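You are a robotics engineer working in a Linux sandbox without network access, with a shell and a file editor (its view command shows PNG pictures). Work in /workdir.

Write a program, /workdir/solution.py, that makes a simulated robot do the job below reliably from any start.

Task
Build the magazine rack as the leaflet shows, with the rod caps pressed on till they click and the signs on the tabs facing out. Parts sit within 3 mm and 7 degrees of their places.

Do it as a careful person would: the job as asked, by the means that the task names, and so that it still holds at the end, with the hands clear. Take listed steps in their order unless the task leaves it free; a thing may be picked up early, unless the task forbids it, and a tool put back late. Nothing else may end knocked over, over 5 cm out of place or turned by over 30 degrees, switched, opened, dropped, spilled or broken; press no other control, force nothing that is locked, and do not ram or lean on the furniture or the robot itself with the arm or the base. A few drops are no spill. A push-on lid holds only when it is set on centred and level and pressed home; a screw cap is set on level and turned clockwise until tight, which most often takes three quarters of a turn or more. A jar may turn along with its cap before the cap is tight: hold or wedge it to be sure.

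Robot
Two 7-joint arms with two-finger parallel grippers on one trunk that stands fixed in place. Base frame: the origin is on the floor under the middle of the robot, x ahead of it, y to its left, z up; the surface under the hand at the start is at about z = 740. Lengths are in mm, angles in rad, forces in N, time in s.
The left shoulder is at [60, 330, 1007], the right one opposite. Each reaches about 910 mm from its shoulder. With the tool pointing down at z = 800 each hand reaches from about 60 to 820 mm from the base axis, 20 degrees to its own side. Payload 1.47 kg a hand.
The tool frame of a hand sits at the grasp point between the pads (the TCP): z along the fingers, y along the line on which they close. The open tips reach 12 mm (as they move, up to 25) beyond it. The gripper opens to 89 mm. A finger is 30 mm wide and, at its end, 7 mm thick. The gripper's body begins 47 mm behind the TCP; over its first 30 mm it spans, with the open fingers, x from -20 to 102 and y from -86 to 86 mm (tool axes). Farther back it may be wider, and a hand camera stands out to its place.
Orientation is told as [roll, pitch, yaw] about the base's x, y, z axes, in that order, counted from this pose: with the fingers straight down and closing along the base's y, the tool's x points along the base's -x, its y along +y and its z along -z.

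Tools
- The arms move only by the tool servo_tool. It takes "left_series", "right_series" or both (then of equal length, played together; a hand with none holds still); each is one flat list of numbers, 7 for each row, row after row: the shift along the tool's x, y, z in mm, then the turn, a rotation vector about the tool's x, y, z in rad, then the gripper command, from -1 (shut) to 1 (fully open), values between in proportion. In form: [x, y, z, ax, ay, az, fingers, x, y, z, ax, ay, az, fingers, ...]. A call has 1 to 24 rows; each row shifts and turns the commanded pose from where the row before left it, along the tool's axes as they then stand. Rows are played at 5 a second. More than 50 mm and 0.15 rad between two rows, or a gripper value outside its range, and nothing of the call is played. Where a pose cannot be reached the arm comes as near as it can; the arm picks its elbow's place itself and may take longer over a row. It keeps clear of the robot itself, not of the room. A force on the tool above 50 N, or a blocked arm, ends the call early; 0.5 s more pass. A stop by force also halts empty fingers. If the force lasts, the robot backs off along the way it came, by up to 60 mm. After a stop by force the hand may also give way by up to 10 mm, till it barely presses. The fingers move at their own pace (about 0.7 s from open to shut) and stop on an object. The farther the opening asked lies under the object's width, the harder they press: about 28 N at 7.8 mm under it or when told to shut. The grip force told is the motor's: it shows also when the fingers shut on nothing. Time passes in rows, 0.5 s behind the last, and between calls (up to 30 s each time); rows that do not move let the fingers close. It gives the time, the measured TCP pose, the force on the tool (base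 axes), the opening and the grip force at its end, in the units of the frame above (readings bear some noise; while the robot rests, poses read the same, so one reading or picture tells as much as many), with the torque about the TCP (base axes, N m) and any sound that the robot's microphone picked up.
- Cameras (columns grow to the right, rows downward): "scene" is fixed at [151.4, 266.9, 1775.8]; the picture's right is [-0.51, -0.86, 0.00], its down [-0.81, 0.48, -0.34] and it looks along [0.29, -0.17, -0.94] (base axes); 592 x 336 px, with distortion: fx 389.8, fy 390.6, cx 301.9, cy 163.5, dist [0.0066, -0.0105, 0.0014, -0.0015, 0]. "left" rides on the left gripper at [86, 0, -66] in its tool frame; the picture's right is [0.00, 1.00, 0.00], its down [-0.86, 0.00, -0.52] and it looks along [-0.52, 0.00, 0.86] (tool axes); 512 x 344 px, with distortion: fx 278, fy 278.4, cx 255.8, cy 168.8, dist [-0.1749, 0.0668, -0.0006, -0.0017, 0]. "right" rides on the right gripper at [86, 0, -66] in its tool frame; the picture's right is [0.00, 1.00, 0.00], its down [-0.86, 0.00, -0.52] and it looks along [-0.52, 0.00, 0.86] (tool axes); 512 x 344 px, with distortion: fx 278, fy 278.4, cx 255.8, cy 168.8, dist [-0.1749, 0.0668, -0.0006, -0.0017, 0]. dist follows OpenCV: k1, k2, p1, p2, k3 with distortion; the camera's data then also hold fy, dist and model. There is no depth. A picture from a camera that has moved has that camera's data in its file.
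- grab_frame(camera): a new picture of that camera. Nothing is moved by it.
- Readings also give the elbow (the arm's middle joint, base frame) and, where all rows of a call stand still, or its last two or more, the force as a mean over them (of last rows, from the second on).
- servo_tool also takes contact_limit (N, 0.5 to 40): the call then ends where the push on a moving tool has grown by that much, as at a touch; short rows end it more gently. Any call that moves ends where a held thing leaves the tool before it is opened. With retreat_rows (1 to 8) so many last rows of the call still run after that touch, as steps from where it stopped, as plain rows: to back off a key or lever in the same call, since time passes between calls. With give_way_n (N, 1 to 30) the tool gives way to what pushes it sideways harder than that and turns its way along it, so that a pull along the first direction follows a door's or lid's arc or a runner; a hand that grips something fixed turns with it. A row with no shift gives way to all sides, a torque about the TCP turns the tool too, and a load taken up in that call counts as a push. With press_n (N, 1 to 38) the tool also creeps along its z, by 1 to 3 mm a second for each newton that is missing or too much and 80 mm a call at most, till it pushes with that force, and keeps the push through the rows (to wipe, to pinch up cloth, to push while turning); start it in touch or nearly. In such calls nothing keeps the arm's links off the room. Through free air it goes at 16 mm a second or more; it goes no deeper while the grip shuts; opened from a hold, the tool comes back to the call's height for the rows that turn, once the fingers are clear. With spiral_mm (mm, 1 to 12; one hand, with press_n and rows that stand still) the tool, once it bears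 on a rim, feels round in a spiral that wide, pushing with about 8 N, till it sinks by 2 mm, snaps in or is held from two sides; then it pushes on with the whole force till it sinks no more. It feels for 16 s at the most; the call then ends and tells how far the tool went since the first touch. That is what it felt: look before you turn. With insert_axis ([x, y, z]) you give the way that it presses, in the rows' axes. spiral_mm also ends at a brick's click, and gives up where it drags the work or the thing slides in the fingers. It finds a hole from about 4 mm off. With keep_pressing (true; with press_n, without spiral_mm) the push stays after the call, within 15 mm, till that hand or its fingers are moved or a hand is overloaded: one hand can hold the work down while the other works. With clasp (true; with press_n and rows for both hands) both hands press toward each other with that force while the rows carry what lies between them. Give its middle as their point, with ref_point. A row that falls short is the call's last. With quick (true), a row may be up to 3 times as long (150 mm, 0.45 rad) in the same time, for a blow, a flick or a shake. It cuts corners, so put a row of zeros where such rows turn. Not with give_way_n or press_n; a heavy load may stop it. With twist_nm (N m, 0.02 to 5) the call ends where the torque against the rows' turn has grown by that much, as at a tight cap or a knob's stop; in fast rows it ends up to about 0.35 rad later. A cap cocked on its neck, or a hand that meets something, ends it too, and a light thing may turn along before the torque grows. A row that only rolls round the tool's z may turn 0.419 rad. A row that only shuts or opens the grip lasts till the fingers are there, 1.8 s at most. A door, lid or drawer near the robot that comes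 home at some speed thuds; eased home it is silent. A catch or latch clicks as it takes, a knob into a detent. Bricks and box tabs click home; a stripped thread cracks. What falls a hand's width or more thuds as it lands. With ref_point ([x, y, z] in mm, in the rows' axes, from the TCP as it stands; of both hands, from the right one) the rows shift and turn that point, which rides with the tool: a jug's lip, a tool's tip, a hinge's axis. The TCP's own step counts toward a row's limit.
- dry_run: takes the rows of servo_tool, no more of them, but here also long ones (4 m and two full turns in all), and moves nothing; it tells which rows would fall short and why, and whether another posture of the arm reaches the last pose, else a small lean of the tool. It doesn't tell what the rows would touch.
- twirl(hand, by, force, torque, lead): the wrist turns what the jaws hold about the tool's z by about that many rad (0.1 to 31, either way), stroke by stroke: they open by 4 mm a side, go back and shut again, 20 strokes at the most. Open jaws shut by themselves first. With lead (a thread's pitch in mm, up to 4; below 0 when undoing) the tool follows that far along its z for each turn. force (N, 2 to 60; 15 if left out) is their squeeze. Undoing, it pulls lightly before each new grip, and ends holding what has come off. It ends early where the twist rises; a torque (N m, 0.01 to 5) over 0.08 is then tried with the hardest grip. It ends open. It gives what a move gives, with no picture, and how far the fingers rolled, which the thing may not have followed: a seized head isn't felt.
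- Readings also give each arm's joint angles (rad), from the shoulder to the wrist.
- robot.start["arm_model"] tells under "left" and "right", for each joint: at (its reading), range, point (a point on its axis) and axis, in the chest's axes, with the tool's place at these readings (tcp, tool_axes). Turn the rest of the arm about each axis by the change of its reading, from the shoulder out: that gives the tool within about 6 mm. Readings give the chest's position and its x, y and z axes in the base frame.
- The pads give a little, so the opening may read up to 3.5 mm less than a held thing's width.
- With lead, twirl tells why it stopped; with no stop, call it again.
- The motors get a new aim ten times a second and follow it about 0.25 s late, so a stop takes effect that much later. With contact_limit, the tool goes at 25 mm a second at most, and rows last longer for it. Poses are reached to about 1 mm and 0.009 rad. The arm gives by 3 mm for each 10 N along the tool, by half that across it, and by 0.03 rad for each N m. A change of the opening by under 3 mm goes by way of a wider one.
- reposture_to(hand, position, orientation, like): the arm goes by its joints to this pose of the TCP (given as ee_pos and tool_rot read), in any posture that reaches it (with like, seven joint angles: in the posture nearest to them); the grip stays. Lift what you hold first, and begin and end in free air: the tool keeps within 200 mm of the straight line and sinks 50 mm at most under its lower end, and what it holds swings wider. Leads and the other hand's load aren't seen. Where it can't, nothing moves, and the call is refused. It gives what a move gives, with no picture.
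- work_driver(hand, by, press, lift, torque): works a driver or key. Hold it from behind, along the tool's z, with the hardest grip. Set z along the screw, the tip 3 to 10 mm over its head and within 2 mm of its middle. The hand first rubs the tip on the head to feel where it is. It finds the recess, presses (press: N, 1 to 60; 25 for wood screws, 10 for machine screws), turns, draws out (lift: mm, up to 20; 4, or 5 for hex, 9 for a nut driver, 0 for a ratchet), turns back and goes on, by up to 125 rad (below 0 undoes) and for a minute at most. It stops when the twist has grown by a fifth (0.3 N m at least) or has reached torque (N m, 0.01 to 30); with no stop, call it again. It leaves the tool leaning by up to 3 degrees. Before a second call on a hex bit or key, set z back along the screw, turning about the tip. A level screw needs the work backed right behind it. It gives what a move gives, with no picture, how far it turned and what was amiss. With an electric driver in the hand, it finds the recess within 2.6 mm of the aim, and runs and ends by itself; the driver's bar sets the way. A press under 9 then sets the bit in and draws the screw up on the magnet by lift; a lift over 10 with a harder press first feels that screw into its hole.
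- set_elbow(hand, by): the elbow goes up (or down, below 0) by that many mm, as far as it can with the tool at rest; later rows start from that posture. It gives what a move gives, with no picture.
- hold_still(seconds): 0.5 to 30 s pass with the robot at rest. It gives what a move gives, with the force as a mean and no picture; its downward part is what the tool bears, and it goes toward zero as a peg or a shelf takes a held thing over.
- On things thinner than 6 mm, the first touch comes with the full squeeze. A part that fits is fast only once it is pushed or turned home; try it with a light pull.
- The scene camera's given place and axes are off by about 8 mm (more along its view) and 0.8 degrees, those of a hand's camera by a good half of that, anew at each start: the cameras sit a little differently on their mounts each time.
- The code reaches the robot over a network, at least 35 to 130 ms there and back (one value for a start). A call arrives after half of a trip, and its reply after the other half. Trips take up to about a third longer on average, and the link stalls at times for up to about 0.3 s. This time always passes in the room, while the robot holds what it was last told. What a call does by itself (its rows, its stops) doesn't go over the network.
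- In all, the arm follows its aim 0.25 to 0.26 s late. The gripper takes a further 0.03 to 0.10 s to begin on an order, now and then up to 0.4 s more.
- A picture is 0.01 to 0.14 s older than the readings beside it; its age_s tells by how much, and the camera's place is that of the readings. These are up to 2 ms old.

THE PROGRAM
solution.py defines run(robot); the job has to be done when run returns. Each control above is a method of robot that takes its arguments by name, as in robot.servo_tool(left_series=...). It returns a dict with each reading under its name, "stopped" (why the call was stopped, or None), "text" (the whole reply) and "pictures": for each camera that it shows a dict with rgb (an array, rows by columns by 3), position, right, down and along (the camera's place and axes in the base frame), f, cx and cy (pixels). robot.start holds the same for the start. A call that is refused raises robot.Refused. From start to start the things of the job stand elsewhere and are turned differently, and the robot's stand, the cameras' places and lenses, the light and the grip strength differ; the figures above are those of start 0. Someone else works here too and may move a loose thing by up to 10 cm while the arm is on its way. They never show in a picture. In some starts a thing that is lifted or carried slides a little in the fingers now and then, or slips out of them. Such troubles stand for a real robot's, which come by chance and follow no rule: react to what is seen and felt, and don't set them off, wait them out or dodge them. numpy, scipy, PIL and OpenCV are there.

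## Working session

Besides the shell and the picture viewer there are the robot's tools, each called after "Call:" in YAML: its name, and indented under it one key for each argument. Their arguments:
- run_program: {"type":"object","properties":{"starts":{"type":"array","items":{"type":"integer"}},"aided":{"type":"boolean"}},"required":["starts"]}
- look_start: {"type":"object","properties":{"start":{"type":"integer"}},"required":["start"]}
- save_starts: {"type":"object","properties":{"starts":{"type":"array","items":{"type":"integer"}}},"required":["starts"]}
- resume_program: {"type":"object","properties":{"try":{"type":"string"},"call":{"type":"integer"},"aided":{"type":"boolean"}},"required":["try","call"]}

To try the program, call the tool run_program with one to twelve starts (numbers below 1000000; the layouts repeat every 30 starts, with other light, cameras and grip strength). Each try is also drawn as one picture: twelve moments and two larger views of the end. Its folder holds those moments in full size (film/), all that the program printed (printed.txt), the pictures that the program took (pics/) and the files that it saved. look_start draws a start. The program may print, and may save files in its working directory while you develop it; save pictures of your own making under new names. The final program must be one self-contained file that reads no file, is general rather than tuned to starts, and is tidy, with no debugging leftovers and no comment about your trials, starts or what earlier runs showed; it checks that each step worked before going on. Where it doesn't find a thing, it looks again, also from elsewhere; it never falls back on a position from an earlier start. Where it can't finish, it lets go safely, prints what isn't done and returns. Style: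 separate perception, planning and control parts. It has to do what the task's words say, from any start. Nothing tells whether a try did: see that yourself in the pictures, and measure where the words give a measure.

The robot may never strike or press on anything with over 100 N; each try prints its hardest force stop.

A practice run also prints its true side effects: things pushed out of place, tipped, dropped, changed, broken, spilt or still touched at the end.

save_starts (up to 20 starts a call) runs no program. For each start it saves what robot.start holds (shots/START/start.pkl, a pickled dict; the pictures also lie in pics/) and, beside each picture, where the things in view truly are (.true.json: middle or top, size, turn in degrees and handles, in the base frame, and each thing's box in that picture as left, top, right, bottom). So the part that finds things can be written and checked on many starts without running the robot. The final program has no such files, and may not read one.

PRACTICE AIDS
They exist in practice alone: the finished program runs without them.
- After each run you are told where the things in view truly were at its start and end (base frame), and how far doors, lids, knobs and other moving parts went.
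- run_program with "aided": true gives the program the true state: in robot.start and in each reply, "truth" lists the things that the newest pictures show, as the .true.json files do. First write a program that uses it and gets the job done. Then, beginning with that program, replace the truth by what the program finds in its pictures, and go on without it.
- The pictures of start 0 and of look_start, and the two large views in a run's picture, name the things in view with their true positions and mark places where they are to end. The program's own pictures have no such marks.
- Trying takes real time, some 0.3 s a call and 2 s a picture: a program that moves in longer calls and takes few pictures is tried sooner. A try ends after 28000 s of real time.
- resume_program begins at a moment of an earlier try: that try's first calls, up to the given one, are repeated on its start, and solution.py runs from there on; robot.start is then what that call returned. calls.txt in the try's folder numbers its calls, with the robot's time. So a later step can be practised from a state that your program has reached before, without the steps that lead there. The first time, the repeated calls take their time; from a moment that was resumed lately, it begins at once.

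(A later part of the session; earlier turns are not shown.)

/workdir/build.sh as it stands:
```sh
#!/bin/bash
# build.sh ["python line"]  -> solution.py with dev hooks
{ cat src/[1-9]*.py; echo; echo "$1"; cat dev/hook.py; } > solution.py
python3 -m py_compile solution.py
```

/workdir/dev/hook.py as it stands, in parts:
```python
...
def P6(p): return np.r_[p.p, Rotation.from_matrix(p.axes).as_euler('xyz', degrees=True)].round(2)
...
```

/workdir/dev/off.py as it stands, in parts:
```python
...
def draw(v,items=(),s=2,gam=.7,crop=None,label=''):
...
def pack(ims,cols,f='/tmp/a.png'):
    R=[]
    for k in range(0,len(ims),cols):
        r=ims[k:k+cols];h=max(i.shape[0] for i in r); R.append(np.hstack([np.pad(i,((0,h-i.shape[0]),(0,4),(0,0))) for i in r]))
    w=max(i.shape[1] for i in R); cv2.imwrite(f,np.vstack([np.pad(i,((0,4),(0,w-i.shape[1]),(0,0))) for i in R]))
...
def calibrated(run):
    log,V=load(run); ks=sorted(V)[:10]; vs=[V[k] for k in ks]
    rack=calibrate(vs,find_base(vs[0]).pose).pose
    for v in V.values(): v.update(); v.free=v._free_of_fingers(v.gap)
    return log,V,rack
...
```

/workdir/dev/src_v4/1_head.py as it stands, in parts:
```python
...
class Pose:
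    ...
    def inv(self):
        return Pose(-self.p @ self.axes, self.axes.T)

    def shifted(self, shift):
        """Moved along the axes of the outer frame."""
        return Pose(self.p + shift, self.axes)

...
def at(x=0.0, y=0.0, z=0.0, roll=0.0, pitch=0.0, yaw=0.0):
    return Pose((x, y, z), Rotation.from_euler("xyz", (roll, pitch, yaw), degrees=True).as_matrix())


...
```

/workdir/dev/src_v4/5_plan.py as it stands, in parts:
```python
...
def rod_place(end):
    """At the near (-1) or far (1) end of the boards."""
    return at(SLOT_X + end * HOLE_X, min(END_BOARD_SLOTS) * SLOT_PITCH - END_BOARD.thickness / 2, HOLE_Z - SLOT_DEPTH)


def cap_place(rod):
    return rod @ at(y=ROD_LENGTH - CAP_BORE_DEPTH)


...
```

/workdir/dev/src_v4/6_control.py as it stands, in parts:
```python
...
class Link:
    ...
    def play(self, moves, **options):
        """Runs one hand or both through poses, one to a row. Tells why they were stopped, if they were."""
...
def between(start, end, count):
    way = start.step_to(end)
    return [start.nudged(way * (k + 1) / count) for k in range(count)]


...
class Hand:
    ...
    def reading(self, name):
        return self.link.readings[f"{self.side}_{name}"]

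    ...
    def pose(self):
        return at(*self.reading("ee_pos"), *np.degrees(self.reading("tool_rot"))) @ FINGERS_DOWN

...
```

View /workdir/runs/024_start28/film.png

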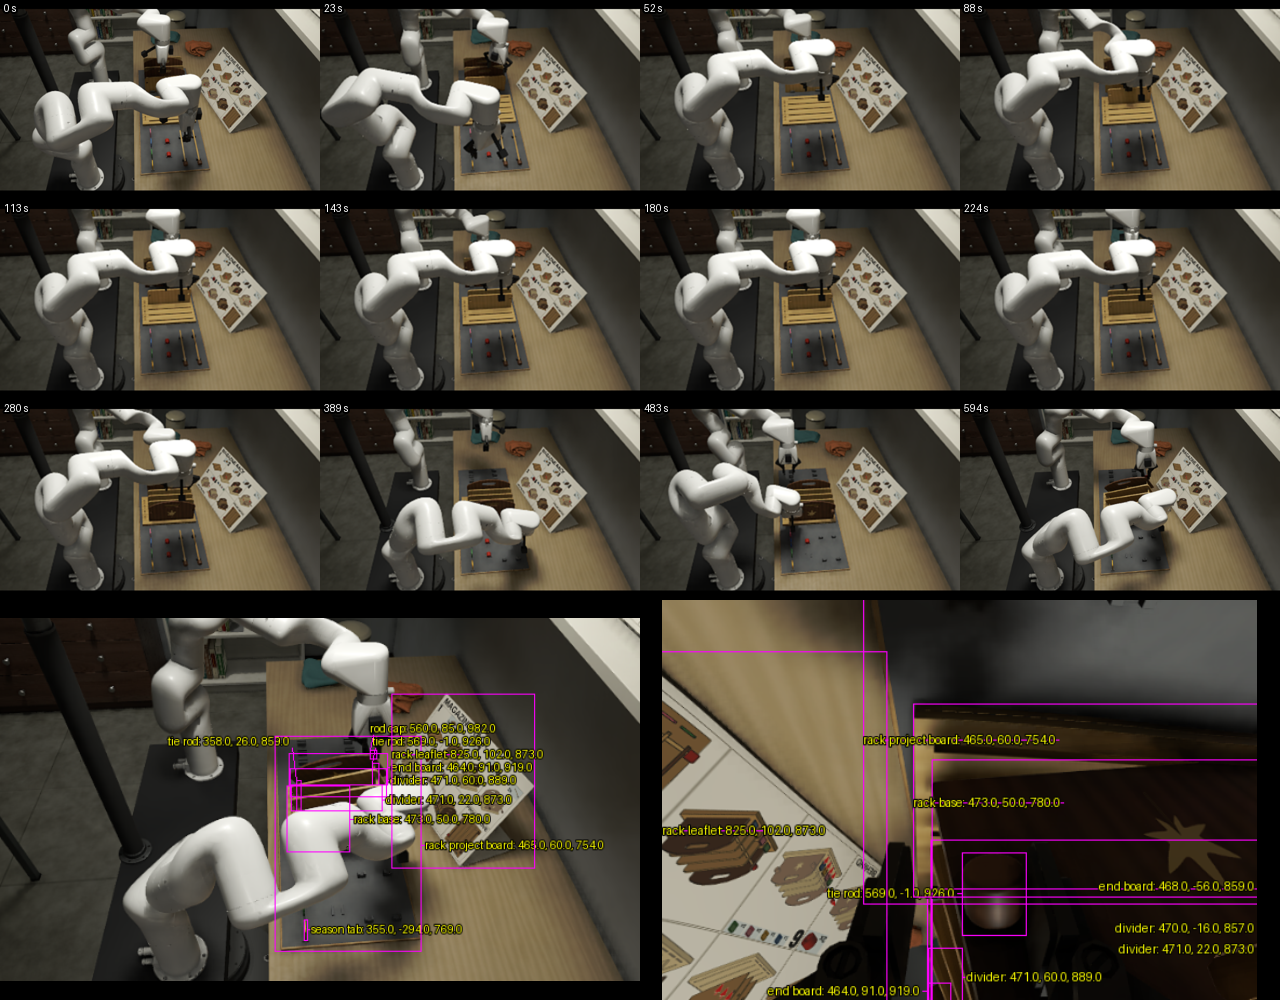

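```bash
cd /workdir && sed -n '45,115p' runs/024_start29/notes.txt | cut -c1-170; sed -n '336,372p' runs/024_start28/trace.txt | cut -c1-260
```

```text
[108] level [ 1.    1.41 -4.29  0.14  0.03 -0.3 ] [-2.0, 0.1, 0.5] [0.04, 0.05, 0.03]
[109] level [ 0.81  0.91 -2.99  0.14  0.54 -0.3 ] [-1.3, 0.1, 0.7] [0.0, 0.05, 0.02]
[110] seated [-0.72  0.64 -4.69 -0.08  0.32 -0.32] [-1.6, -0.1, 2.0] [0.06, 0.11, -0.05]
[113] base [-0.29  0.61  0.04] 1.0
[113]    carried [-0.93  0.17 -4.41 -0.54  0.33 -0.03] 0.91 [-0.93  0.2  -4.43 -0.55  0.34 -0.02] 0.91
[113] held [-0.93  0.17 -4.41 -0.54  0.33 -0.03] 0.91
[116] Looking again, since the divider has left the fingers
[123] cand [464.5  565.13 748.28  -0.03  -0.04   0.04] 0.89
[123] cand [458.9  330.28 748.41  -0.03  -0.04   0.13] 0.31
[123] cand [414.19 403.4  750.35  -0.03  -0.04  -0.04] 0.22
[123] cand [419.79 511.63 751.14  -0.03  -0.04   0.46] 0.29
[125] close divider [  0.08 355.96 -20.41   0.     0.     0.02] 0.94
[129] grip 0 6.1 [ 0.2  -0.03 -0.36 -0.08 -0.15  0.14]
[133] base [-0.24  0.33  0.04] 0.65
[133]    carried [-0.16  0.18  1.53 -0.43 -0.26 -0.05] 0.83 [-0.18  0.15  1.56 -0.43 -0.24 -0.06] 0.84
[133] held [-0.16  0.18  1.53 -0.43 -0.26 -0.05] 0.83
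[138] peck 0.0 True [-119.59    0.38   -0.39] [0.6, -0.4, -1.4]
[140] peck -0.4 True [-121.53   -0.02   -0.82] [-0.7, 0.5, -0.1]
[142] peck -0.8 True [-121.23   -0.58   -1.12] [0.2, -0.2, 1.0]
[144] peck 1.1 False [-120.86    1.18   -4.52] [0.4, 0.8, -0.7]
[145] wall False -2.0 [0.7, -0.6, -1.3]
[146] level [-0.14  1.08 -5.39  0.15 -0.37 -0.01] [1.8, -0.1, 0.6] [0.0, -0.14, -0.01]
[147] level [-0.14  0.98 -5.39  0.15 -0.37 -0.12] [2.0, -0.4, -1.2] [0.03, -0.16, -0.01]
[148] seated [-0.54  1.29 -9.69  0.15 -0.37 -0.12] [-0.7, 0.1, 0.8] [-0.04, -0.11, -0.02]
[151] ===== divider 3
[159] cand [463.33 330.45 748.04  -0.03  -0.04   0.13] 0.29
[159] cand [412.   403.35 750.7   -0.03  -0.04  -0.06] 0.22
[159] cand [458.98 346.01 743.58  -0.03  -0.04   0.01] 0.17
[159] cand [418.74 426.95 752.36  -0.03  -0.04  -0.71] 0.27
[165] cand [474.88 336.24 747.87  -0.03  -0.04   0.11] 0.31
[165] cand [455.71 422.67 746.2   -0.03  -0.04  -0.17] 0.33
[165] cand [395.3  395.58 746.66  -0.03  -0.04   0.27] 0.17
[165] cand [455.07 518.19 745.32  -0.03  -0.04  -0.04] 0.38
[165] Stopped at: divider 3, since no divider is to be seen.
336 servo  t490.3 r n4 [365.7, -77.7, 904.3] [ -0.4 -24.9  90.3] F[0.4, -0.1, -0.6] T[0.03, 0.03, -0.03] g40.4 e1289
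337 servo  t493.1 r n11 [464.4, -343.3, 1058.3] [ 0.  -0.2 90. ] F[-0.2, -0.5, 0.3] T[0.0, 0.01, 0.01] g40.4 e1303
338 servo  t497.4 l n19 [440.2, -149.4, 836.0] [ -0.2  -6.9 -89.9] F[0.3, 0.2, 0.4] T[0.0, 0.02, 0.02] g40.2 e1227
339 grab_ {'camera': 'left'}
340 servo  t498.2 l n1 [440.6, -151.1, 820.9] [ -0.2  -6.9 -89.9] F[0.1, -0.8, 0.5] T[-0.05, -0.02, -0.02] g40.2 e1221
341 servo  t499.0 l n1 [439.8, -151.9, 807.4] [ -0.3  -7.4 -89.9] F[-0.3, 0.4, -0.2] T[0.0, -0.01, -0.01] g40.2 e1221
342 servo {'contact_limit': 5} t500.9 l n7 [439.9, -152.3, 779.2] [ -0.3  -7.3 -89.9] F[-0.7, 0.6, 0.3] T[-0.02, 0.0, 0.0] g40.2 e1205
343 servo  t502.1 l n2 [440.5, -152.5, 782.6] [  0.2  -7.4 -89.9] F[0.8, 1.3, 3.7] T[0.0, -0.02, -0.03] g21.9 e1208
344 servo  t503.2 l n3 [440.8, -152.2, 804.3] [  0.2  -7.4 -89.9] F[-0.5, 0.4, 0.2] T[0.05, 0.0, 0.01] g21.9 e1217
345 servo  t508.2 l n22 [589.3, 230.0, 866.2] [  0.1  -8.  -89.9] F[0.3, 0.2, 0.1] T[0.04, 0.0, 0.0] g21.7 e1268
346 servo  t510.7 r n10 [478.9, -60.0, 1030.6] [ 0.2 16.2 89.8] F[-0.2, -0.1, -0.4] T[0.0, 0.03, -0.03] g88.7 e1270
347 grab_ {'camera': 'right'}
348 servo  t513.1 r n8 [587.1, -78.2, 914.2] [ -0.2 -25.   90.2] F[-0.1, -0.1, 0.9] T[-0.03, -0.03, 0.02] g40.2 e1227
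349 servo  t514.1 r n1 [589.1, -65.8, 886.2] [  0.1 -25.   90.1] F[-0.2, 0.1, -0.4] T[-0.04, -0.02, 0.0] g40.2 e1217
350 servo {'contact_limit': 5} t516.0 r n7 [589.1, -53.7, 856.7] [  0.1 -25.   90.1] F[-0.4, 0.2, 0.1] T[0.03, -0.01, 0.02] g40.2 e1204
351 servo  t517.2 r n2 [589.1, -53.8, 856.6] [  0.1 -25.   90.1] F[0.1, 0.5, -0.5] T[-0.04, 0.0, 0.0] g21.5 e1204
352 servo  t517.9 r n1 [589.1, -53.8, 856.6] [  0.1 -25.   90.1] F[0.1, 0.5, 0.8] T[-0.01, -0.01, 0.04] g21.5 e1204
353 servo  t519.3 l n4 [588.2, 214.4, 865.4] [  0.   -7.9 -89.9] F[0.1, -0.3, -0.4] T[-0.01, 0.0, -0.02] g21.7 e1266
354 grab_ {'camera': 'left'}
355 servo  t520.2 l n1 [588.5, 198.7, 864.2] [ -0.1  -8.4 -90.3] F[0.5, -2.0, -0.1] T[-0.04, -0.01, 0.02] g21.7 e1264
356 servo  t521.0 l n1 [588.0, 192.8, 862.8] [ -0.1  -8.4 -90.3] F[0.9, 0.5, -0.2] T[0.0, 0.01, -0.02] g21.7 e1267
357 servo  t521.7 l n1 [588.0, 186.4, 864.2] [ -0.1  -8.4 -90.4] F[-0.1, 0.1, 0.3] T[0.0, 0.0, -0.03] g21.7 e1265
358 servo {'contact_limit': 8} t524.9 l n13 [588.4, 167.4, 864.4] [  0.   -8.4 -90.4] F[0.6, -0.8, -0.6] T[-0.01, 0.0, -0.01] g21.7 e1265
359 servo  t525.8 l n2 [588.5, 167.0, 863.9] [ -0.1  -8.3 -90.3] F[0.0, 2.1, -0.3] T[0.02, -0.01, 0.03] g21.7 e1261 t525.8 r n2 [589.2, -53.2, 856.7] [  0.1 -25.   90.2] F[-0.8, -2.8, -1.1] T[0.05, 0.01, 0.08] g21.5 e1204
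360 servo  t526.8 l n2 [588.6, 166.4, 865.0] [ -0.1  -8.3 -90.3] F[0.5, 2.7, -0.6] T[0.07, -0.02, 0.02] g21.7 e1263 t526.8 r n2 [589.9, -51.5, 857.5] [  0.1 -24.8  90.3] F[-1.3, -3.0, -0.5] T[-0.09, 0.04, 0.18] g21.5 e1204
361 servo  t527.7 l n2 [589.0, 166.3, 864.9] [  0.   -8.1 -90.2] F[0.2, 5.2, -0.1] T[0.08, -0.01, 0.0] g21.7 e1262 t527.7 r n2 [590.4, -51.5, 857.2] [  0.2 -24.9  90.2] F[-1.9, -5.4, 1.1] T[0.01, 0.03, 0.2] g21.5 e1203
362 servo  t528.7 l n2 [589.6, 166.1, 864.6] [ -0.1  -8.  -90.1] F[-0.4, 7.6, -0.9] T[0.14, -0.02, 0.0] g21.7 e1261 t528.7 r n2 [590.3, -51.4, 857.2] [  0.2 -24.8  90.1] F[-2.9, -7.3, 1.9] T[-0.05, 0.03, 0.13] g21.5 e1206
363 servo  t529.6 l n2 [588.6, 166.3, 865.0] [  0.   -7.9 -89.9] F[1.3, 10.0, -0.1] T[0.2, 0.02, 0.02] g21.7 e1262 t529.6 r n2 [590.4, -51.2, 857.3] [  0.3 -24.6  90. ] F[-3.3, -10.1, 0.8] T[-0.07, 0.07, 0.25] g21.5 e1203
364 servo  t530.6 l n2 [589.1, 166.5, 864.7] [ -0.1  -7.8 -89.9] F[-0.1, 11.8, -0.1] T[0.22, -0.04, -0.01] g21.7 e1259 t530.6 r n2 [590.7, -50.9, 857.3] [  0.3 -24.5  89.9] F[-4.9, -11.7, 3.2] T[-0.1, 0.09, 0.21] g21.5 e1202
365 servo  t531.5 l n2 [588.9, 165.9, 864.8] [ -0.1  -7.7 -89.7] F[-0.1, 13.6, 0.3] T[0.25, 0.0, 0.0] g21.7 e1259 t531.5 r n2 [591.2, -51.3, 857.0] [  0.4 -24.5  90. ] F[-4.3, -13.2, 3.7] T[-0.08, 0.07, 0.23] g21.5 e1205
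366 servo  t532.5 l n2 [588.7, 166.4, 865.0] [ -0.1  -7.5 -89.6] F[-0.2, 16.0, 0.8] T[0.26, 0.02, -0.02] g21.7 e1260 t532.5 r n2 [591.3, -50.6, 857.1] [  0.4 -24.3  89.8] F[-5.9, -16.3, 2.8] T[-0.14, 0.07, 0.29] g21.5 e1204
367 servo  t533.8 r n4 [590.7, -57.2, 857.3] [  0.3 -24.4  89.9] F[-2.7, -8.4, -0.6] T[-0.22, 0.0, 0.11] g21.5 e1208
368 servo  t536.0 l n8 [587.2, 209.4, 864.3] [ -0.1  -8.4 -90.5] F[0.0, 0.7, -0.4] T[-0.01, 0.0, 0.01] g21.7 e1266
369 grab_ {'camera': 'left'}
370 servo  t536.9 l n1 [588.7, 197.7, 863.7] [ -0.1  -7.8 -90.5] F[0.4, 0.9, -0.7] T[0.02, 0.0, 0.02] g21.7 e1263
371 servo  t537.6 l n1 [589.5, 191.9, 864.6] [ -0.1  -7.9 -90.6] F[-0.1, -0.3, -0.2] T[0.02, 0.01, 0.02] g21.7 e1266
372 servo  t538.4 l n1 [588.5, 185.2, 864.4] [ -0.1  -7.9 -90.5] F[0.1, -0.2, 0.4] T[0.01, 0.02, -0.01] g21.7 e1263
```

```bash
cd /workdir && sed -n '412,425p' runs/024_start28/trace.txt | cut -c1-300; cat > /tmp/v.py <<'E'
exec(open('dev/off.py').read())
log,V,rack=calibrated('024_start28')
ims=[draw(V[k],s=1.3,label=k) for k in (319,354,369,401)]
log,V,rack=calibrated('024_start18')
ims+=[draw(V[k],s=1.3,label=k) for k in sorted(V) if k>351]
pack(ims,2)
E
python3 /tmp/v.py
```

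```text
412 servo  t583.6 l n2 [588.8, 168.8, 864.8] [  0.   -6.8 -89.9] F[0.1, 15.0, -1.1] T[0.3, -0.02, -0.01] g21.7 e1261 t583.6 r n2 [590.8, -47.8, 858.2] [  0.1 -24.5  89.8] F[-2.6, -14.1, -1.4] T[-0.12, 0.03, 0.15] g21.5 e1203
413 servo  t584.5 l n2 [589.9, 168.4, 864.2] [ -0.1  -6.8 -89.9] F[-0.5, 14.8, 0.2] T[0.27, 0.02, 0.05] g21.7 e1261 t584.5 r n2 [590.6, -48.1, 858.4] [  0.2 -24.3  89.7] F[-2.4, -15.5, -0.8] T[-0.3, 0.0, 0.06] g21.5 e1203
414 servo  t585.5 l n2 [589.7, 168.8, 864.2] [ -0.1  -6.6 -89.8] F[-0.3, 17.2, -0.1] T[0.33, 0.02, 0.0] g21.7 e1261 t585.5 r n2 [590.9, -47.6, 858.1] [  0.3 -24.4  89.8] F[-3.8, -16.8, 0.2] T[-0.21, 0.05, 0.11] g21.5 e1204
415 servo  t587.0 r n5 [590.7, -54.4, 857.9] [  0.1 -24.8  89.9] F[-2.9, -9.4, -0.1] T[-0.21, -0.03, 0.11] g21.5 e1202
416 servo {'contact_limit': 8} t588.6 l n5 [588.5, 161.9, 883.5] [ -0.2  -7.  -90.1] F[-0.3, 8.1, -1.5] T[0.2, 0.02, 0.14] g21.7 e1266 heard: snap
417 servo  t589.3 l n1 [588.6, 161.9, 883.6] [ -0.2  -7.1 -90.1] F[0.5, 9.1, -2.4] T[0.2, -0.04, 0.13] g21.7 e1266
418 servo  t591.4 l n15 [557.8, 85.1, 1001.5] [  3.1  -6.3 -88. ] F[0.1, 4.4, -3.2] T[0.16, 0.02, -0.02] g21.7 e1284 heard: pop stops so far: 1, the hardest at 52 N stopped in row 8 (left hand): the force on the tool passed its limit at 52 N (the readings are from after the stop); the commanded pose
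419 servo  t592.8 r n2 [588.7, -65.9, 850.3] [  0.3 -26.7  91.5] F[-1.2, -3.8, 1.7] T[0.22, 0.03, 0.2] g39.9 e1199 stops so far: 1, the hardest at 52 N
420 servo  t594.2 r n4 [587.8, -89.8, 887.8] [  0.5 -25.6  91.4] F[-2.5, -7.2, -5.2] T[-0.19, -0.08, 0.22] g40.7 e1217 heard: snap stops so far: 1, the hardest at 52 N
```

View /tmp/a.png

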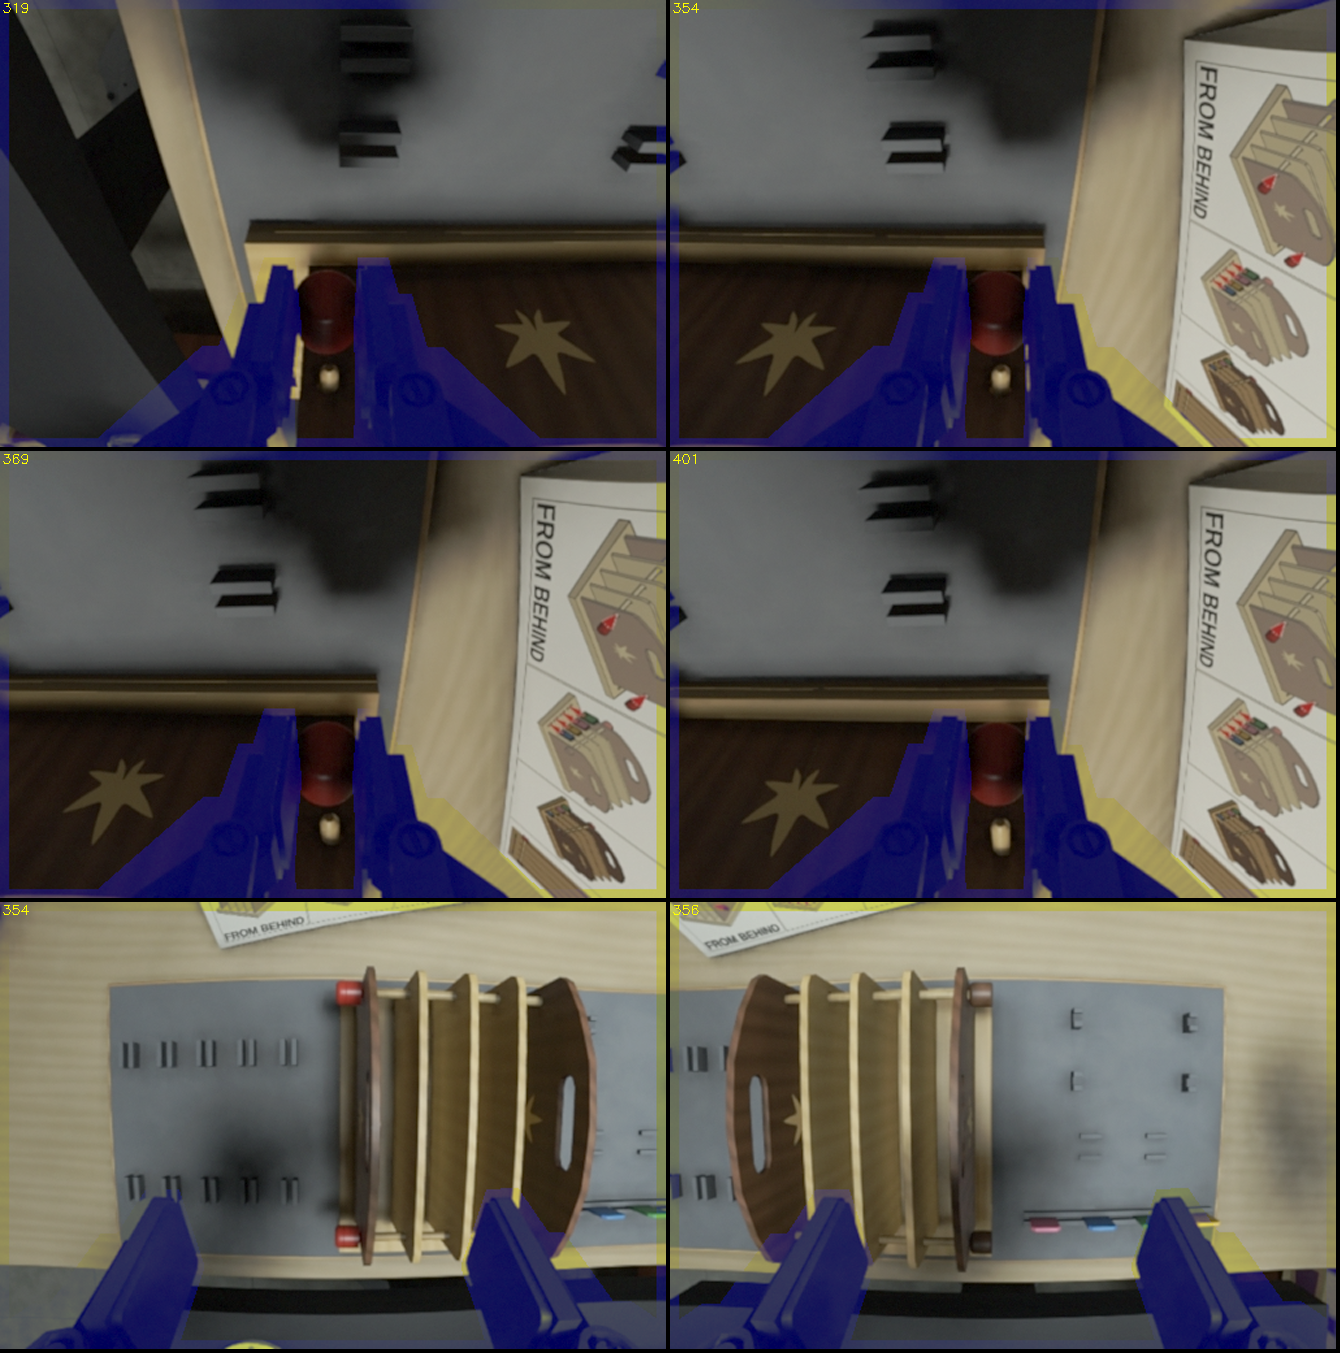

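```bash
cd /workdir && sed -n '14,47p' runs/024_start29/notes.txt | cut -c1-170; grep -h "\] held" runs/02[0-4]*/notes.txt | python3 -c "
import sys,re,numpy as np
A=[]
for l in sys.stdin:
    m=re.match(r'\[\d+\] held \[(.*)\] (.*)',l); v=np.array(m[1].split(),float)
    if abs(v[2])>2.6: print(v,m[2])
"; cat > /tmp/v.py <<'E'
exec(open('dev/off.py').read())
log,V,rack=calibrated('024_start21')
ims=[draw(V[k],s=1.3,label=k) for k in (153,159,163)]
log,V,rack=calibrated('024_start29')
ims+=[draw(V[k],s=1.3,label=k) for k in (113,119,133)]
pack(ims,2)
E
python3 /tmp/v.py
```

```text
[47] peck 0.0 False [-120.54    0.66   -3.96] [-0.7, 0.9, -1.1]
[48] wall False -2.0 [2.3, -0.3, -0.3]
[49] level [-0.6   0.59 -6.47  0.15 -0.46 -0.07] [2.3, -0.6, -0.8] [0.03, -0.21, -0.01]
[50] level [-0.6   0.69 -5.97  0.15 -0.46 -0.01] [-0.3, -0.3, -2.2] [0.02, -0.12, 0.01]
[51] seated [-0.79  0.55 -9.17  0.26  0.06 -0.12] [-0.8, 0.3, 2.1] [0.0, -0.09, 0.01]
[54] ===== divider 2
[57] close divider [  0.45 259.92 -19.29   0.     0.     0.02] 0.89
[61] grip 0 5.9 [ 0.66 -0.56 -0.3  -0.26  0.08 -0.26]
[65] base [0.03 0.46 0.05] 1.0
[65]    carried [-0.36  0.12  0.28 -0.42 -0.02 -0.05] 0.89 [-0.36  0.13  0.27 -0.42 -0.02 -0.05] 0.89
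[65] held [-0.36  0.12  0.28 -0.42 -0.02 -0.05] 0.89
[70] peck 0.0 True [-120.26    0.14    0.31] [0.0, 0.2, -0.2]
[72] peck -0.3 True [-120.23    0.29   -0.92] [0.1, -0.4, -0.2]
[74] peck -0.7 True [-119.43   -0.86   -0.82] [0.6, -0.1, -0.4]
[76] peck 1.1 True [-119.75    0.78   -1.16] [0.6, -0.9, -0.1]
[78] peck -0.8 True [-120.43   -1.06   -0.62] [-0.5, -0.4, 0.8]
[80] peck 1.6 True [-120.65    1.64   -1.06] [-0.5, -0.1, -0.3]
[82] peck -0.3 True [-120.05   -0.56   -1.06] [0.7, 0.3, -0.4]
[84] peck -2.2 True [-119.55   -1.46   -1.06] [0.5, 0.1, -1.0]
[87] base [-0.01  0.38  0.05] 1.0
[87]    carried [-4.84  0.14 -3.69 -0.45  2.54 -0.07] 0.85 [-4.88  0.17 -3.7  -0.45  2.56 -0.05] 0.85
[87] held [-4.84  0.14 -3.69 -0.45  2.54 -0.07] 0.85
[92] peck 0.0 True [-120.93    0.51    2.09] [-0.2, 0.4, 0.9]
[95] base [-0.21  0.66  0.03] 1.0
[95]    carried [-5.36  0.04 -6.33 -0.53  2.38 -0.06] 0.83 [-5.34  0.13 -6.4  -0.57  2.4  -0.05] 0.83
[95] held [-5.36  0.04 -6.33 -0.53  2.38 -0.06] 0.83
[100] peck 0.0 True [-120.28   -0.02    1.05] [-0.2, 0.5, 1.5]
[102] peck 0.1 True [-120.38    0.18   -0.5 ] [-1.0, -0.3, 0.9]
[104] peck -0.8 True [-121.28   -1.42   -0.5 ] [0.2, 0.5, -0.9]
[106] peck 0.9 True [-120.03    0.48   -2.92] [0.9, -0.2, 1.0]
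[107] wall True 3.7 [1.8, -0.5, 1.0]
[108] level [ 1.    1.41 -4.29  0.14  0.03 -0.3 ] [-2.0, 0.1, 0.5] [0.04, 0.05, 0.03]
[109] level [ 0.81  0.91 -2.99  0.14  0.54 -0.3 ] [-1.3, 0.1, 0.7] [0.0, 0.05, 0.02]
[110] seated [-0.72  0.64 -4.69 -0.08  0.32 -0.32] [-1.6, -0.1, 2.0] [0.06, 0.11, -0.05]
[-0.12 -0.12 -4.26  0.13  0.08  0.  ] 0.86
[-2.88 -0.21 -5.24  0.42  1.12  0.  ] 0.73
[-1.44  4.07  3.93 -6.7   0.83 -0.79] 0.95
[-0.86  3.85  4.62 -5.53 -0.18 -0.04] 0.89
[ 0.    3.45  2.8  -1.14  0.    0.  ] 0.92
[-0.17 -0.2  -2.83  0.27  0.01  0.01] 0.79
[ 2.340e+00 -4.000e-02 -1.549e+01  0.000e+00 -4.700e+00  1.000e-02] 0.84
[ 0.03  0.59 -2.75 -0.5   0.    0.  ] 0.89
[-4.84  0.14 -3.69 -0.45  2.54 -0.07] 0.85
[-5.36  0.04 -6.33 -0.53  2.38 -0.06] 0.83
[-0.93  0.17 -4.41 -0.54  0.33 -0.03] 0.91Traceback (most recent call last):
  File "/tmp/v.py", line 3, in <module>
    ims=[draw(V[k],s=1.3,label=k) for k in (153,159,163)]
              ~^^^
KeyError: 159
```

View /tmp/a.png

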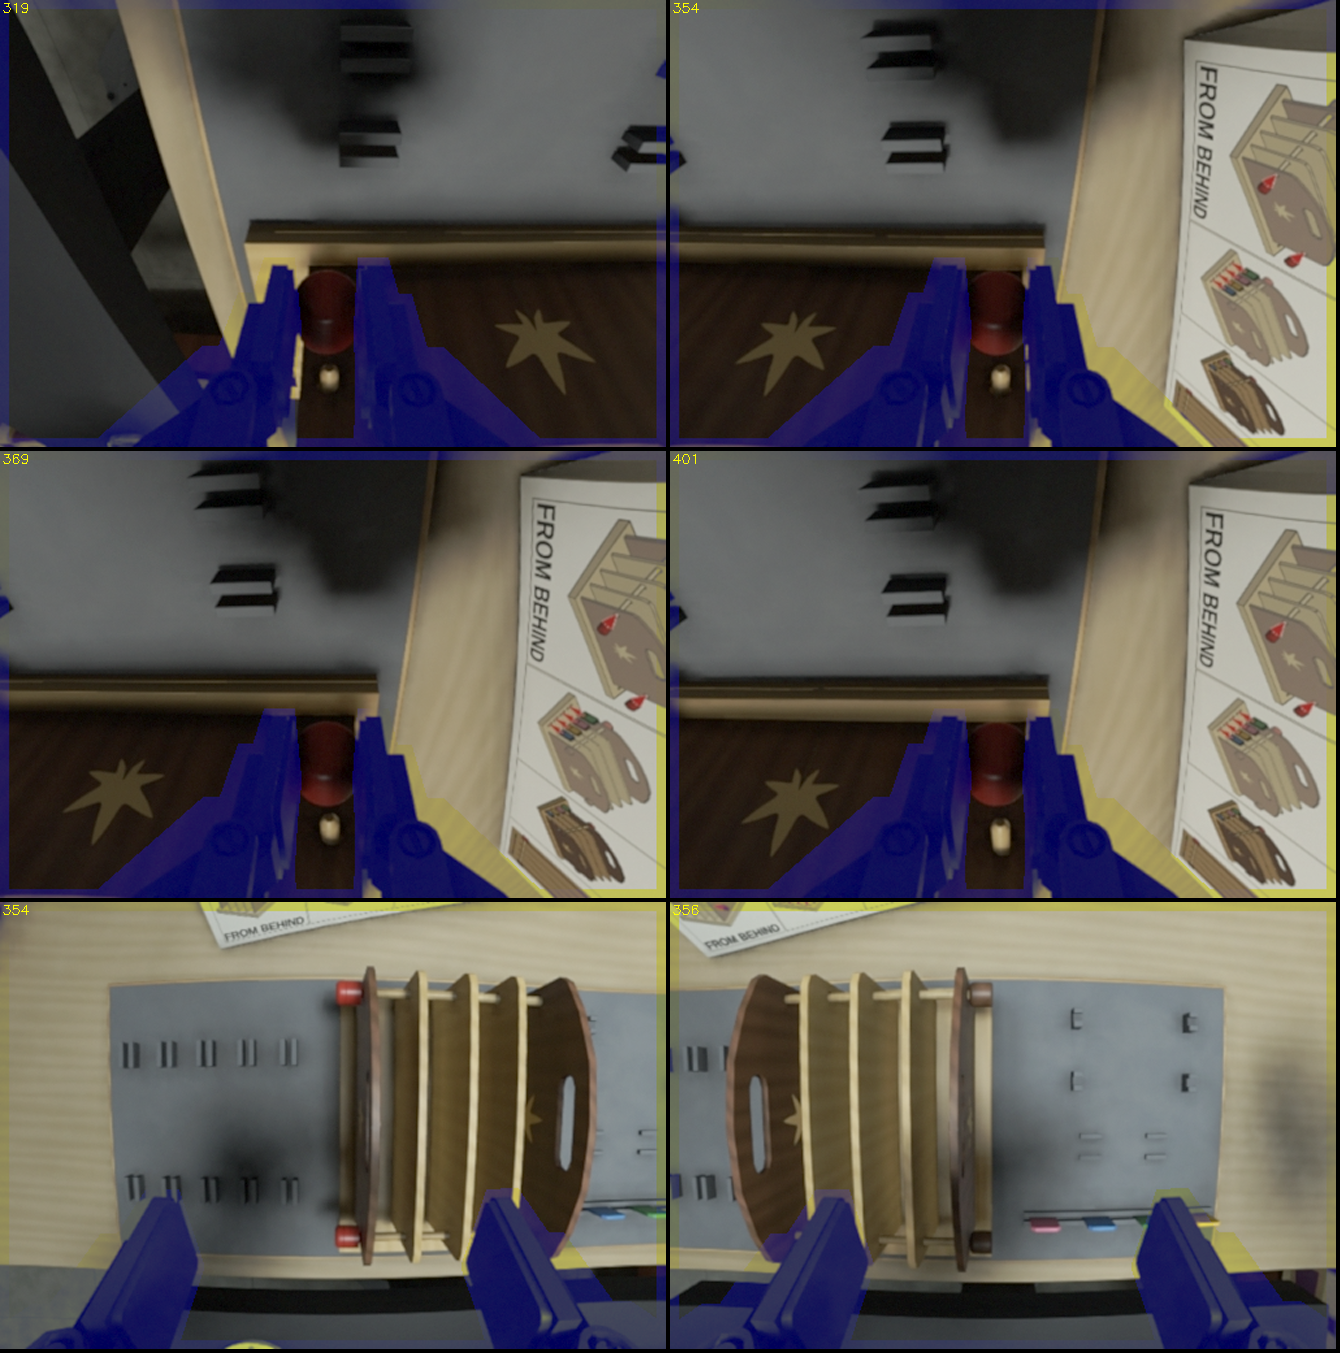

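```bash
cd /workdir && cat > /tmp/v.py <<'E'
exec(open('dev/off.py').read())
log,V,rack=calibrated('024_start21')
ks=[k for k in sorted(V) if k>150];print(ks)
ims=[draw(V[k],s=1.1,label=k) for k in ks[:3]]
log,V,rack=calibrated('024_start29')
ks=[k for k in sorted(V) if k>110];print(ks)
ims+=[draw(V[k],s=1.1,label=k) for k in (113,ks[1],133)]
pack(ims,3)
E
python3 /tmp/v.py; sed -n '62,90p' runs/024_start29/trace.txt | cut -c1-200
```

```text
[153, 161, 163, 165, 167, 169, 171]
[113, 119, 121, 123, 125, 133, 155, 157, 159, 161, 163, 165]
62 servo  t94.4 l n3 [464.5, 469.3, 904.6] [   0.3    0.1 -179.5] F[-0.6, -0.3, -1.6] T[0.03, -0.01, 0.02] g5.9 e1304
63 servo  t97.6 l n13 [478.0, 293.3, 1056.3] [   0.     0.  -179.8] F[-0.4, -0.5, -0.7] T[0.01, 0.02, 0.02] g5.9 e1306
64 servo  t98.8 r n3 [477.5, 20.5, 1123.7] [  0.1 -18.8  90. ] F[-0.6, -0.2, 0.1] T[-0.01, 0.0, -0.01] g88.9 e1295
65 grab_ {'camera': 'right'}
66 servo  t101.5 l n7 [478.2, 208.5, 926.4] [   0.     0.  -179.8] F[-0.6, 0.7, -0.8] T[0.0, 0.01, 0.02] g5.9 e1302
67 servo  t102.3 l n1 [476.3, 209.0, 915.9] [   0.1    2.4 -179.8] F[-0.3, 0.7, -1.5] T[-0.01, 0.01, 0.02] g5.9 e1304
68 servo  t103.1 l n1 [476.2, 209.3, 911.8] [   0.1    2.5 -179.8] F[-0.2, 0.1, -0.6] T[-0.01, -0.01, -0.01] g5.9 e1302
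69 servo  t103.9 l n1 [477.1, 209.7, 909.0] [   0.1    2.3 -179.8] F[2.3, 0.3, 3.5] T[-0.02, 0.25, 0.01] g5.9 e1305
70 servo {'contact_limit': 3} t105.8 l n11 [476.8, 210.0, 904.9] [   0.1    2.5 -179.8] F[0.0, 0.2, -0.2] T[0.01, -0.14, -0.04] g5.9 e1304 stopped in row 6 (left hand): the force on the tool changed b
71 servo  t106.6 l n1 [475.3, 209.9, 907.5] [  -0.2    2.8 -179.9] F[-0.2, 0.5, -0.8] T[0.0, 0.01, -0.01] g5.9 e1303
72 servo {'contact_limit': 3} t108.8 l n10 [476.7, 209.5, 904.7] [  -0.2    2.6 -179.8] F[0.1, -0.4, -0.2] T[-0.02, 0.15, 0.01] g5.9 e1303 stopped in row 8 (left hand): the force on the tool changed b
73 servo  t109.7 l n1 [476.7, 209.0, 908.4] [  -0.2    2.9 -179.8] F[-0.4, 0.6, -2.6] T[-0.02, 0.0, -0.01] g5.9 e1303
74 servo {'contact_limit': 3} t112.0 l n11 [477.5, 209.0, 904.8] [   0.1    2.6 -179.8] F[0.6, -0.1, -0.4] T[0.04, 0.0, 0.01] g5.9 e1304 stopped in row 9 (left hand): the force on the tool changed by 
75 servo  t112.9 l n1 [476.2, 211.0, 907.9] [   0.1    2.5 -179.8] F[-1.1, 0.1, -0.8] T[0.03, 0.01, -0.02] g5.9 e1303
76 servo {'contact_limit': 3} t114.8 l n10 [476.9, 210.9, 904.7] [   0.2    2.7 -179.8] F[0.6, -0.9, -0.1] T[-0.02, -0.09, 0.01] g5.9 e1304 stopped in row 7 (left hand): the force on the tool changed 
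77 servo  t115.8 l n1 [477.2, 208.7, 908.3] [   0.1    2.5 -179.8] F[0.0, 0.6, -1.0] T[-0.02, -0.01, 0.0] g5.9 e1304
78 servo {'contact_limit': 3} t118.3 l n11 [476.5, 208.8, 905.0] [   0.1    2.6 -179.8] F[-0.5, -0.4, 0.8] T[0.0, 0.3, -0.02] g5.9 e1304 stopped in row 10 (left hand): the force on the tool changed by
79 servo  t119.2 l n1 [475.7, 211.1, 907.3] [   0.1    2.5 -179.8] F[0.1, -0.6, -1.6] T[0.02, -0.02, -0.02] g5.9 e1304
80 servo {'contact_limit': 3} t121.1 l n10 [476.0, 211.5, 904.8] [   0.1    2.7 -179.8] F[-0.5, -0.1, -0.3] T[-0.04, -0.13, 0.05] g5.9 e1306 stopped in row 7 (left hand): the force on the tool changed
81 servo  t121.9 l n1 [475.4, 209.9, 908.4] [   0.1    2.5 -179.8] F[-0.1, 0.8, -1.9] T[0.0, 0.01, -0.01] g5.9 e1305
82 servo {'contact_limit': 3} t124.5 l n11 [476.6, 209.3, 904.8] [   0.1    2.7 -179.8] F[0.7, 0.3, -0.4] T[0.03, -0.06, -0.02] g5.9 e1303 stopped in row 10 (left hand): the force on the tool changed 
83 servo  t125.4 l n1 [475.6, 207.9, 907.7] [  0.1   2.5 179.7] F[-0.2, -0.1, -2.0] T[-0.02, 0.01, -0.03] g5.9 e1304
84 servo {'contact_limit': 3} t127.4 l n10 [477.1, 207.3, 904.8] [  0.1   2.7 179.7] F[0.5, 0.1, -1.0] T[0.02, -0.08, -0.02] g5.9 e1298 stopped in row 7 (left hand): the force on the tool changed by a
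85 servo  t130.3 l n11 [477.9, 294.1, 1056.6] [   0.1    0.3 -179.9] F[-0.3, 0.8, -1.8] T[0.01, 0.0, -0.02] g5.9 e1305
86 servo  t131.5 r n3 [477.5, 20.6, 1123.7] [  0.1 -18.8  90. ] F[0.0, 1.4, 0.0] T[-0.01, -0.04, 0.01] g88.9 e1295
87 grab_ {'camera': 'right'}
88 servo  t134.0 l n7 [478.0, 209.9, 929.6] [  0.2   2.8 179.8] F[0.3, -0.5, 0.0] T[0.05, -0.01, 0.01] g5.9 e1305
89 servo  t134.9 l n1 [473.9, 210.3, 920.8] [   0.1    4.9 -179.8] F[0.7, 1.1, -1.0] T[0.01, 0.02, 0.01] g5.9 e1302
90 servo  t135.8 l n1 [474.2, 208.7, 915.6] [   0.1    4.8 -179.7] F[0.6, -0.5, -2.5] T[-0.04, 0.06, -0.02] g5.9 e1303
```

View /tmp/a.png

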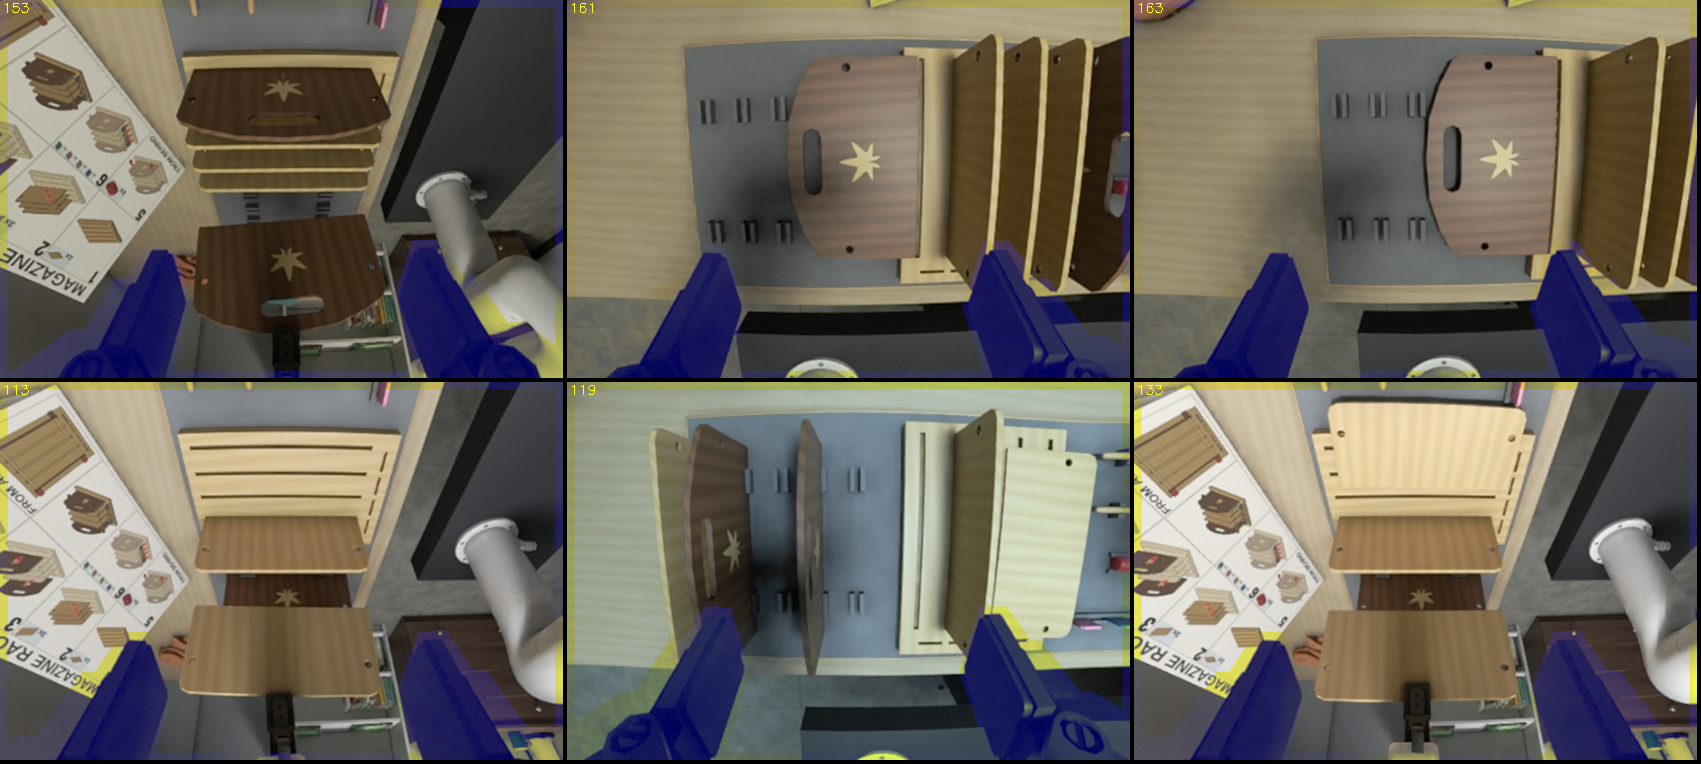

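```bash
cd /workdir && cat > /tmp/x.py <<'E'
FROM=('024_start28',362,'far cap')
def EXTRA(self):
    hand,backer=self.left,self.right
    rod=self.rack@rod_place(1)@at(y=-1); place=cap_place(rod)
    hand.aim=hand.pose.shifted((0,-3,0)); backer.aim=backer.pose.shifted((0,3,0))
    held=place.inv()@hand.aim
    def tr(name,d):
        self.link.sounds=''
        hand.link.play({hand:between(hand.aim,place@at(y=7)@d@at(y=-7)@held,3)+[place@at(y=7)@d@at(y=-7)@held]})
        print(name,self.link.sounds,hand.reading('wrist_force'),hand.reading('torque'),backer.reading('wrist_force'),P6(place.inv()@hand.pose@held.inv()))
        return 'snap' in self.link.sounds
    for name,d in [('0',at()),('x+',at(2)),('x-',at(-2)),('yaw+',at(yaw=4)),('yaw-',at(yaw=-4)),('z+',at(z=2)),('z-',at(z=-2)),('r+3',at(roll=3)),('r-3',at(roll=-3)),('r+6',at(roll=6)),('r-6',at(roll=-6))]:
        if tr(name,d): break
    self.stand_clear=lambda:0
E
./build.sh "$(cat /tmp/x.py)"
```

```text
(no output)
```

Call:
resume_program:
  try: "024_start28"
  call: 362

```text
start 28: the program ran to its end; ended at 543 s after 9 calls; force stops 0; side effects: rack rod1 is still touched; rack cap1 is still touched; picture: runs/025_start28/film.png
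truly, at the start (base frame, mm): end board middle [465.0, 367.0, 829.0], turned -90.0 degrees; divider middle [465.0, 415.0, 811.0], turned -90.0 degrees; divider middle [465.0, 319.0, 811.0], turned -90.0 degrees; divider middle [465.0, 223.0, 811.0], turned -90.0 degrees; end board middle [465.0, 271.0, 829.0], turned -90.0 degrees; tie rod middle [516.0, -205.0, 767.0], turned 0.0 degrees; tie rod middle [586.0, -205.0, 767.0], turned 0.0 degrees; season tab middle [355.0, -231.0, 769.0], turned -90.0 degrees; season tab middle [355.0, -105.0, 769.0], turned -90.0 degrees; season tab middle [355.0, -294.0, 769.0], turned -90.0 degrees; season tab middle [355.0, -168.0, 769.0], turned -90.0 degrees; rod cap middle [440.0, -159.0, 760.0], turned -90.0 degrees; rod cap middle [440.0, -239.0, 760.0], turned -90.0 degrees; rack base middle [465.0, 60.0, 759.0], turned -90.0 degrees; rack project board middle [465.0, 60.0, 754.0], turned -90.0 degrees; rack leaflet middle [825.0, 102.0, 873.0], turned -74.0 degrees
truly, at the end (base frame, mm): end board middle [477.0, 144.0, 839.0], turned -90.0 degrees; divider middle [477.0, 18.0, 821.0], turned -90.0 degrees; divider middle [477.0, 102.0, 821.0], turned -90.0 degrees; divider middle [477.0, 60.0, 821.0], turned -90.0 degrees; end board middle [477.0, -22.0, 839.0], turned -90.0 degrees; tie rod middle [590.0, 60.0, 844.0], turned -3.0 degrees; tie rod middle [365.0, 55.0, 843.0], turned 0.0 degrees; season tab middle [355.0, -105.0, 769.0], turned -90.0 degrees; season tab middle [355.0, -294.0, 769.0], turned -90.0 degrees; rod cap middle [589.0, 162.0, 846.0], turned -20.0 degrees; rack base middle [465.0, 60.0, 759.0], turned -90.0 degrees; rack project board middle [465.0, 60.0, 754.0], turned -90.0 degrees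; rack leaflet middle [825.0, 102.0, 873.0], turned -74.0 degrees
0  [0.8, 7.1, 0.2] [0.15, -0.04, 0.02] [-2.6, -7.9, 1.0] [-0.21  3.08 -0.09 -0.06  0.   -0.06]
x+  [-0.2, 8.9, -0.3] [0.13, 0.04, 0.01] [-3.3, -7.1, 2.2] [ 0.57  2.88 -0.29 -0.06  0.06 -0.07]
x-  [1.2, 7.4, -0.8] [0.14, -0.02, 0.01] [-3.6, -6.9, 0.5] [-2.17  3.08  0.41 -0.06 -0.11 -0.04]
yaw+  [-0.5, 7.9, 0.6] [0.14, 0.01, 0.01] [-1.9, -7.4, 1.5] [-0.58  2.67  0.21 -0.06 -0.05  3.67]
yaw-  [0.8, 8.8, 0.6] [0.15, 0.03, 0.02] [-3.6, -8.3, 1.7] [-1.26  2.2  -0.05 -0.23  0.05 -3.85]
z+  [-0.3, 9.2, -0.3] [0.18, -0.01, -0.03] [-2.3, -8.7, 1.2] [-0.77  2.38  0.81 -0.06  0.11 -0.13]
z-  [0.1, 8.2, 1.4] [0.15, -0.01, 0.03] [-1.0, -8.2, 0.6] [-0.93  2.48 -1.29 -0.06  0.   -0.11]
r+3  [0.9, 7.6, 0.5] [0.11, 0.01, 0.0] [-2.1, -7.0, 1.5] [-1.06  2.96 -0.08  2.86 -0.23 -0.21]
r-3 snap [0.2, 7.3, -0.5] [0.07, -0.02, 0.03] [-2.4, -7.5, 1.0] [-0.55  3.08  0.9  -3.15  0.17  0.02]
The rack is built.
```

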